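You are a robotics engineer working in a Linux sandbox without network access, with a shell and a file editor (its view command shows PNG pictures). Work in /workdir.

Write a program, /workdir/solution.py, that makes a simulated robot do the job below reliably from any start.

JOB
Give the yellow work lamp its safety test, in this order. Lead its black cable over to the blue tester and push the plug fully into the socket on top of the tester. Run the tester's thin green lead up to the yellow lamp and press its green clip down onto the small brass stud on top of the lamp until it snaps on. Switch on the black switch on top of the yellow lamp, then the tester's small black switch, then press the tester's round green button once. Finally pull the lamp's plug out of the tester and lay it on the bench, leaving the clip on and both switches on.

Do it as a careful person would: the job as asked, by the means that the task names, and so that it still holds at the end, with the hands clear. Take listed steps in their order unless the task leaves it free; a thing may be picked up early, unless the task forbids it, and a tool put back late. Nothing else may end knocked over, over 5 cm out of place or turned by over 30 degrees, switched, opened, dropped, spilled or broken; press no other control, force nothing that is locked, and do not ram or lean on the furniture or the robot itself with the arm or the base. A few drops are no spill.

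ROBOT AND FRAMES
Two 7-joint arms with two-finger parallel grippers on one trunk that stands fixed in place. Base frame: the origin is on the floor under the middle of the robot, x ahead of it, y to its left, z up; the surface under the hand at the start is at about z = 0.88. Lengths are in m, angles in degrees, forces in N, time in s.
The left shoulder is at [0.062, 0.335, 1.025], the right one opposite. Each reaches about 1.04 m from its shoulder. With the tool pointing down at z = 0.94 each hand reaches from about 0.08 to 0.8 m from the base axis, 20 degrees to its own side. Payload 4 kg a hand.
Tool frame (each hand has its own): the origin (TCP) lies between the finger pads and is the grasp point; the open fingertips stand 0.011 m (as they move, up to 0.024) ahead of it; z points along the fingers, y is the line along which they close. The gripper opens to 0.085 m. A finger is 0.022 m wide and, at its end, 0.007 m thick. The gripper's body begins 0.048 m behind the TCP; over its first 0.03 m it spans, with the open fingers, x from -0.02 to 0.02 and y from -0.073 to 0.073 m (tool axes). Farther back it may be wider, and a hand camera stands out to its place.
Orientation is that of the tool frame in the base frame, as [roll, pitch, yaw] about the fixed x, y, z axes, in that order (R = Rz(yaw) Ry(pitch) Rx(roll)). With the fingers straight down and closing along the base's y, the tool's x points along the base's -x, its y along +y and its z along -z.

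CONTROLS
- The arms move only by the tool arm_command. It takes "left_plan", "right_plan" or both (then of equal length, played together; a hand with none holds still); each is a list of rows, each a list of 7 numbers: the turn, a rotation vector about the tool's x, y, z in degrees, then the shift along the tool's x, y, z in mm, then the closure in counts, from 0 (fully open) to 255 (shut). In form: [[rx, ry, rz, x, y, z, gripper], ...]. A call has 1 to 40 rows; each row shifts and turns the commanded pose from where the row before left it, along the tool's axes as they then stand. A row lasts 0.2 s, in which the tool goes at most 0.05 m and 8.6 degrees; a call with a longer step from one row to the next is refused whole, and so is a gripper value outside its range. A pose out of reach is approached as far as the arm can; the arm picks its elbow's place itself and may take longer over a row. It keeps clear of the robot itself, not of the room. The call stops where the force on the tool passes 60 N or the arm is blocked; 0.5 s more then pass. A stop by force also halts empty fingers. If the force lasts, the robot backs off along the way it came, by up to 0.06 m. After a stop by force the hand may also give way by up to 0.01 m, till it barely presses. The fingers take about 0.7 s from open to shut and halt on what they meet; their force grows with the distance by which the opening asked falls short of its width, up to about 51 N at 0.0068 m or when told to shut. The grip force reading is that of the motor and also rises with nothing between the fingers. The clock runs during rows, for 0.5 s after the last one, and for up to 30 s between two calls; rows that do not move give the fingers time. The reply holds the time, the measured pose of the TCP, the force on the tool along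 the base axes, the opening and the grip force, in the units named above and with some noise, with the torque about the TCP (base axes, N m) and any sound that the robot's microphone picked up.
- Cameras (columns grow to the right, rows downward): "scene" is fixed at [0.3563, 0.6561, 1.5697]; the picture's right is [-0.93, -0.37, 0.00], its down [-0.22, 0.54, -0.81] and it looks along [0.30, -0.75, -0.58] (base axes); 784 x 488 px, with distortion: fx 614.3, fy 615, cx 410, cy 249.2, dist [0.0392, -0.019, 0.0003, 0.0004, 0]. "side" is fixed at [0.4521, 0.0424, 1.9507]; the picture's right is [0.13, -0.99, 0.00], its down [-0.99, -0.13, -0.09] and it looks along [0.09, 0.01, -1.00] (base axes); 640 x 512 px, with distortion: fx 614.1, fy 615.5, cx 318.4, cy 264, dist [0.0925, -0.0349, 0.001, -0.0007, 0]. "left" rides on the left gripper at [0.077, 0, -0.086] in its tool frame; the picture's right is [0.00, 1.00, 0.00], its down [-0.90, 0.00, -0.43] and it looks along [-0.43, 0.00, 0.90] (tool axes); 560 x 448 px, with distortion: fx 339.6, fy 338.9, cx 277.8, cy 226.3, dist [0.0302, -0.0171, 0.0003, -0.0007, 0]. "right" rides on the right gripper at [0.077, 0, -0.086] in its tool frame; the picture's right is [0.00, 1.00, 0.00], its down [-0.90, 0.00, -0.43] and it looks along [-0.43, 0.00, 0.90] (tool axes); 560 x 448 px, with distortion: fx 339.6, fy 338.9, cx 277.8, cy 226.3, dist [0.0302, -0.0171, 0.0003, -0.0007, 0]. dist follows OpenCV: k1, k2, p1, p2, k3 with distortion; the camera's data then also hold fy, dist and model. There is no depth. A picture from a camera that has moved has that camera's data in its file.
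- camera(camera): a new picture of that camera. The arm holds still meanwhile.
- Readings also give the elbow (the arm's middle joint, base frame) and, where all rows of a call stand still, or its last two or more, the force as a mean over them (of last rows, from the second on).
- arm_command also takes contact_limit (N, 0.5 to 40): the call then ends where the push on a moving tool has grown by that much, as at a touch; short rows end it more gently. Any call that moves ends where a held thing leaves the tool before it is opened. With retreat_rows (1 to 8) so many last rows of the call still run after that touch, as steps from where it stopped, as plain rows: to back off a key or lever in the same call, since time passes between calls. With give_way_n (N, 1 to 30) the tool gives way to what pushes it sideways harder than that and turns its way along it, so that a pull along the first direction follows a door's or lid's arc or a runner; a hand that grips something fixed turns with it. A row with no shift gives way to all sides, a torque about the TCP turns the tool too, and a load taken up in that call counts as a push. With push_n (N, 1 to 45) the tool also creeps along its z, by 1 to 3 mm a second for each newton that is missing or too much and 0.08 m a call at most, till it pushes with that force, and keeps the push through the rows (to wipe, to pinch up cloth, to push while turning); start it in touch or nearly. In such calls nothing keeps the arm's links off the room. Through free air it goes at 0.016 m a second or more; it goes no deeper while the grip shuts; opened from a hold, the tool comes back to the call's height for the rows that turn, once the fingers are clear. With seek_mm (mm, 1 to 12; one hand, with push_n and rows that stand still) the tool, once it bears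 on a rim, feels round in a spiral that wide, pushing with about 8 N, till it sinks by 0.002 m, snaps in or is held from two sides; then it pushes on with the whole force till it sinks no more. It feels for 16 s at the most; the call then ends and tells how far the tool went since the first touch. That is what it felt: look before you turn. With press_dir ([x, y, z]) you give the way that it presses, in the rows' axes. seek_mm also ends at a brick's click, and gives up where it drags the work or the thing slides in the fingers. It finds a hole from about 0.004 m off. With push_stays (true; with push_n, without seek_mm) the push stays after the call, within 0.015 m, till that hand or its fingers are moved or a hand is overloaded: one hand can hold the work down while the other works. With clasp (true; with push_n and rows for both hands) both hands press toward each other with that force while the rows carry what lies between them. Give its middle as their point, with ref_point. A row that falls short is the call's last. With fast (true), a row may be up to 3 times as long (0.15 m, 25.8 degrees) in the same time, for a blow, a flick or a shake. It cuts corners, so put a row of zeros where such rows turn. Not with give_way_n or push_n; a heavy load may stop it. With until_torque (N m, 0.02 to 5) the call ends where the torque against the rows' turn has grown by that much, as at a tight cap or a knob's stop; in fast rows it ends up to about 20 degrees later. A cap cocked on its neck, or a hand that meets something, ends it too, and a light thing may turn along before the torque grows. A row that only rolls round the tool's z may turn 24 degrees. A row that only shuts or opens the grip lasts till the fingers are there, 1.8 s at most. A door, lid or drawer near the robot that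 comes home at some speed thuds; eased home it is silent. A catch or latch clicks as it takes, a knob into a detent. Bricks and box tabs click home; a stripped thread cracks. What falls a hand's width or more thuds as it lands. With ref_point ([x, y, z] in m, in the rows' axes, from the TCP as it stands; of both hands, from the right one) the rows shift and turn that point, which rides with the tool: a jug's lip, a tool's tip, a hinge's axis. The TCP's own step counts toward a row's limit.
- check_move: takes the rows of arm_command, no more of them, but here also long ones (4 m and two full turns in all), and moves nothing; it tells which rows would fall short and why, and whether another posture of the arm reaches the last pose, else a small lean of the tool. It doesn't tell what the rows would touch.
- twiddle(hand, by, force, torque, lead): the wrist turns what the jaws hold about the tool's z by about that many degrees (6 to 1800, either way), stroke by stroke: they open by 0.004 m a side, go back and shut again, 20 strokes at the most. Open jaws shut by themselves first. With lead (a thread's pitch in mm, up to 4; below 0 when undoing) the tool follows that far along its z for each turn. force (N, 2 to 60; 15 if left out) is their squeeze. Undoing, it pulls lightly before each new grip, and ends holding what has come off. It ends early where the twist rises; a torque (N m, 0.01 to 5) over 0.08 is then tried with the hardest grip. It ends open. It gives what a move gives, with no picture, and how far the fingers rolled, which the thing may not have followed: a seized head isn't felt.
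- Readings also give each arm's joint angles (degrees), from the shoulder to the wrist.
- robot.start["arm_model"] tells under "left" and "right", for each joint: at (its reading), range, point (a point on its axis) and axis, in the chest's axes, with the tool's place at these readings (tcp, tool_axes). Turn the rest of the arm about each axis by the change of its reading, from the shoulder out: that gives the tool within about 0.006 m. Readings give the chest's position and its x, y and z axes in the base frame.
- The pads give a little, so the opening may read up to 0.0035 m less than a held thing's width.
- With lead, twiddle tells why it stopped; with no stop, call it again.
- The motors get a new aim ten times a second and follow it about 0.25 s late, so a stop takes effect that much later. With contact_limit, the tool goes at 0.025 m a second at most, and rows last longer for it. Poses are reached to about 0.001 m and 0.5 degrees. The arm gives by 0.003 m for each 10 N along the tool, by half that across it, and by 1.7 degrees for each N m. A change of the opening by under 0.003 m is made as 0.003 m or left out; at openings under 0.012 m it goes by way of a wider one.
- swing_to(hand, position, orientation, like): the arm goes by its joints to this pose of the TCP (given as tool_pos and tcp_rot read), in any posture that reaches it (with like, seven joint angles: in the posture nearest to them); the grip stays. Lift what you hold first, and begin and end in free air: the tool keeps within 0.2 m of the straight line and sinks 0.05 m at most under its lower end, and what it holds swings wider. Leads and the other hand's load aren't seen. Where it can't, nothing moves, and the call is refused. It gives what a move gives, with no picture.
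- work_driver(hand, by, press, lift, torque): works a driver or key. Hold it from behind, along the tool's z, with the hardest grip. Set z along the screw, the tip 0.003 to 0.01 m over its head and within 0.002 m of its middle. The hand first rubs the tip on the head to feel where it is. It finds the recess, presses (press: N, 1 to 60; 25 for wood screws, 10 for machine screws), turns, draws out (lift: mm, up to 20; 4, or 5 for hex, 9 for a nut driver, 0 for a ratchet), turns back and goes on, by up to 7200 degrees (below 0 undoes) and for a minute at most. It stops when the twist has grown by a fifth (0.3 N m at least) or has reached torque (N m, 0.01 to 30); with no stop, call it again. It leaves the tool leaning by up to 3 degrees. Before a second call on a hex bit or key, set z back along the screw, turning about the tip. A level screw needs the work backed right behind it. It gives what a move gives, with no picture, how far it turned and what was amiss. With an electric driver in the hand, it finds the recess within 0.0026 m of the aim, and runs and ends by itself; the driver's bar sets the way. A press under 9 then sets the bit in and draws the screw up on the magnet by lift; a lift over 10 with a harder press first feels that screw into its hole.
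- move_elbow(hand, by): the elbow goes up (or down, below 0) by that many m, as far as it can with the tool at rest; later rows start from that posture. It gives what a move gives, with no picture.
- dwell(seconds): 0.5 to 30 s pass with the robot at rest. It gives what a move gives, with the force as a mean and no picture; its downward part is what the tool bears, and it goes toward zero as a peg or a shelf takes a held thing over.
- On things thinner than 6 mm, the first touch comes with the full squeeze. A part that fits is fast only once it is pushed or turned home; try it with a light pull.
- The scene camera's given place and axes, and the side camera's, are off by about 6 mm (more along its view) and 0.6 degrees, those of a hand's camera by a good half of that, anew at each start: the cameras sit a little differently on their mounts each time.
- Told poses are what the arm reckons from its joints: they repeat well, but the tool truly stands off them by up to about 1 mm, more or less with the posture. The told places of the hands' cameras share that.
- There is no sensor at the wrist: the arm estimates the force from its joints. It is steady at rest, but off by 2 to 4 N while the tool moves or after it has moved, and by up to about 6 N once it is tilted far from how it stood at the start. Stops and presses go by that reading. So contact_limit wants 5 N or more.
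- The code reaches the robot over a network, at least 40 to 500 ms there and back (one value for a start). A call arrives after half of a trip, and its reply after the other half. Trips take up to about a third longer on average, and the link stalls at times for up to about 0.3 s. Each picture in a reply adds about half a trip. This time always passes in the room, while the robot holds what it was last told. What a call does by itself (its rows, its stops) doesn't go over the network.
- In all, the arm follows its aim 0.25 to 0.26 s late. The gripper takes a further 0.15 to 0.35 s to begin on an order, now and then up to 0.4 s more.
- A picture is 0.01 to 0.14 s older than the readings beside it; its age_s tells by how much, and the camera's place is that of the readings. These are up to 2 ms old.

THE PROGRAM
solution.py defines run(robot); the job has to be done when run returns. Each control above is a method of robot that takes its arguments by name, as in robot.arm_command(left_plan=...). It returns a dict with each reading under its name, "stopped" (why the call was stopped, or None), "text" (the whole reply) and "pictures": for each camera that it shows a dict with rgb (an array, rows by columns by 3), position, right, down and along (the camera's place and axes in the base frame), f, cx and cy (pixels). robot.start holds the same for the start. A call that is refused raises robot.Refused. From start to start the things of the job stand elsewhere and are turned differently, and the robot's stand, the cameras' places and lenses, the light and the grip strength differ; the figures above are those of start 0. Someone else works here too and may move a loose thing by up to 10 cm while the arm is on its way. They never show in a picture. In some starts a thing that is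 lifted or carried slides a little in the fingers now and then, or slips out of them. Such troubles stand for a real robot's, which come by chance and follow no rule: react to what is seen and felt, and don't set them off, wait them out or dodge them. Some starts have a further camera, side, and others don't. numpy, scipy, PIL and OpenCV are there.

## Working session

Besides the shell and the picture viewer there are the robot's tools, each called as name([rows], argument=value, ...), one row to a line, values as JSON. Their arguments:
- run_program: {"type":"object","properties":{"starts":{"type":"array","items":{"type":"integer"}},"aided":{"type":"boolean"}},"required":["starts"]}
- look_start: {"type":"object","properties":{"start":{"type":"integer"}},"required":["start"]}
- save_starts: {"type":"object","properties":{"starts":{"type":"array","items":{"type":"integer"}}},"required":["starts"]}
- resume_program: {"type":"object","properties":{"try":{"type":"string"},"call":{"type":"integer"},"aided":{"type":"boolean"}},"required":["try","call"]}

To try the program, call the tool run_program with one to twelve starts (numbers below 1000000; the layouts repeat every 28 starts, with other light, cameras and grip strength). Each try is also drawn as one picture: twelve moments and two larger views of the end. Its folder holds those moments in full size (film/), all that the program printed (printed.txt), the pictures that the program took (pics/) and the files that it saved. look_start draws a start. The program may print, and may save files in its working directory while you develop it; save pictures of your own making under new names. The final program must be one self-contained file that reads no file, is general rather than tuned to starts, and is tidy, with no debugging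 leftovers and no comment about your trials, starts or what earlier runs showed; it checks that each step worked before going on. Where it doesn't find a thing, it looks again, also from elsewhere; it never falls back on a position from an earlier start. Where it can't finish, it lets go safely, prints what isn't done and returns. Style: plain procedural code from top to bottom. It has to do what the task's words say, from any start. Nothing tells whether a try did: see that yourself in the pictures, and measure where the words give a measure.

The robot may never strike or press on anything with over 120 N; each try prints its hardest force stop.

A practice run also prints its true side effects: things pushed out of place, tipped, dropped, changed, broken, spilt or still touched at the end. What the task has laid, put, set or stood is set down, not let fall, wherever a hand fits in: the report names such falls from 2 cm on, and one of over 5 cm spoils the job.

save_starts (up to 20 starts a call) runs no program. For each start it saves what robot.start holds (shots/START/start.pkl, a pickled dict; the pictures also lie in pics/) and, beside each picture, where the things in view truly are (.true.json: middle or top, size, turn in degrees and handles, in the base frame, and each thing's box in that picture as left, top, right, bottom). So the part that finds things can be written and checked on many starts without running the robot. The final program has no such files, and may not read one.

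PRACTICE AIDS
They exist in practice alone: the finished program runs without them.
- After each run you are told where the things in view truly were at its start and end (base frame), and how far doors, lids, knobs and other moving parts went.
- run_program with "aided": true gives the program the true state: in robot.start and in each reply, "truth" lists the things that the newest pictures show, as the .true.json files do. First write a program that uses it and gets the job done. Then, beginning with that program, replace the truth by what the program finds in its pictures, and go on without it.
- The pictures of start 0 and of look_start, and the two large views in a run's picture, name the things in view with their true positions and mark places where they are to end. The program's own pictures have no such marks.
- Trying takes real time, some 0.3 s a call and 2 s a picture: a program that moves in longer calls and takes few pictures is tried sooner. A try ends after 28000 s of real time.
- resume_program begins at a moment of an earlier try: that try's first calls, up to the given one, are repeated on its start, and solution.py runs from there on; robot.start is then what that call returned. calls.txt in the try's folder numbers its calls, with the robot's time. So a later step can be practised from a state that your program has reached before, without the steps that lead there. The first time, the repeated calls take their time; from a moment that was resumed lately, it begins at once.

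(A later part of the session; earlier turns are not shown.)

View /tmp/a.png

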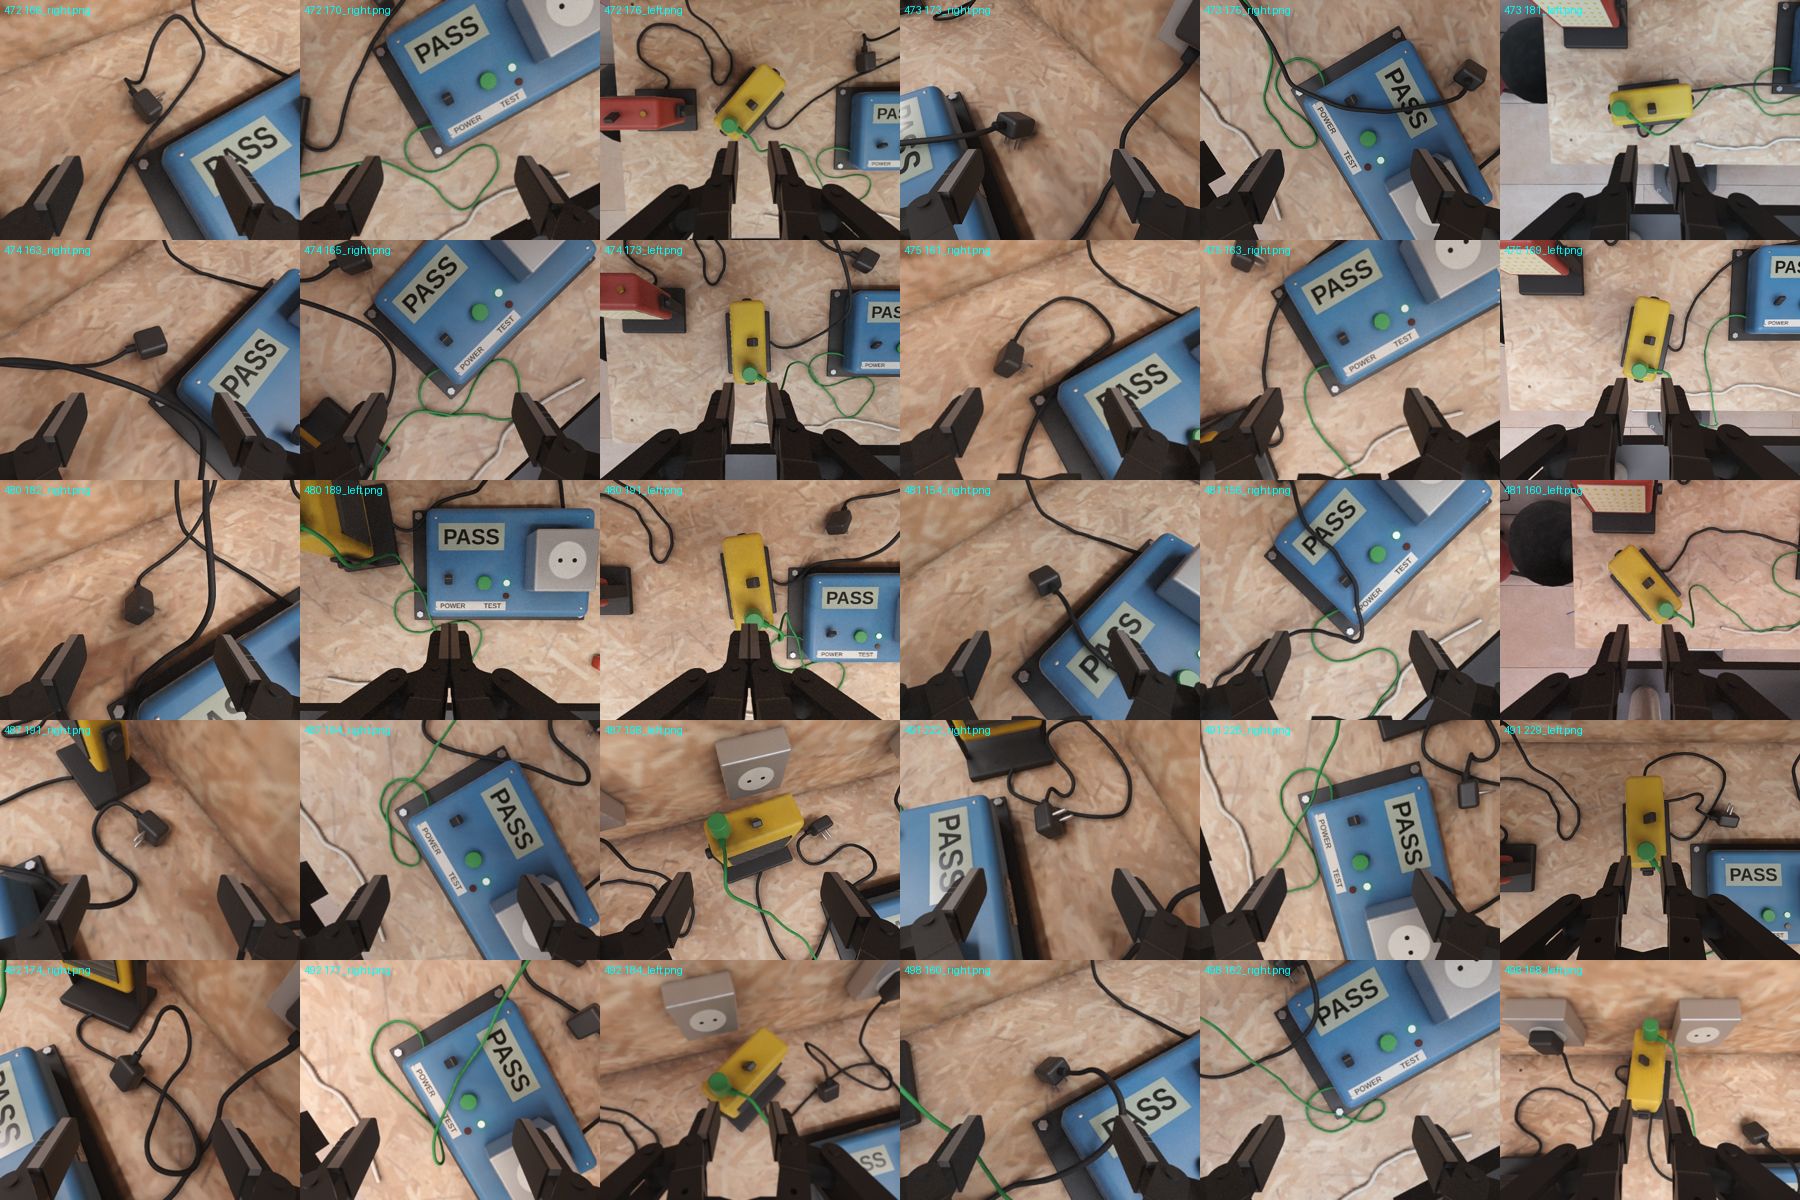

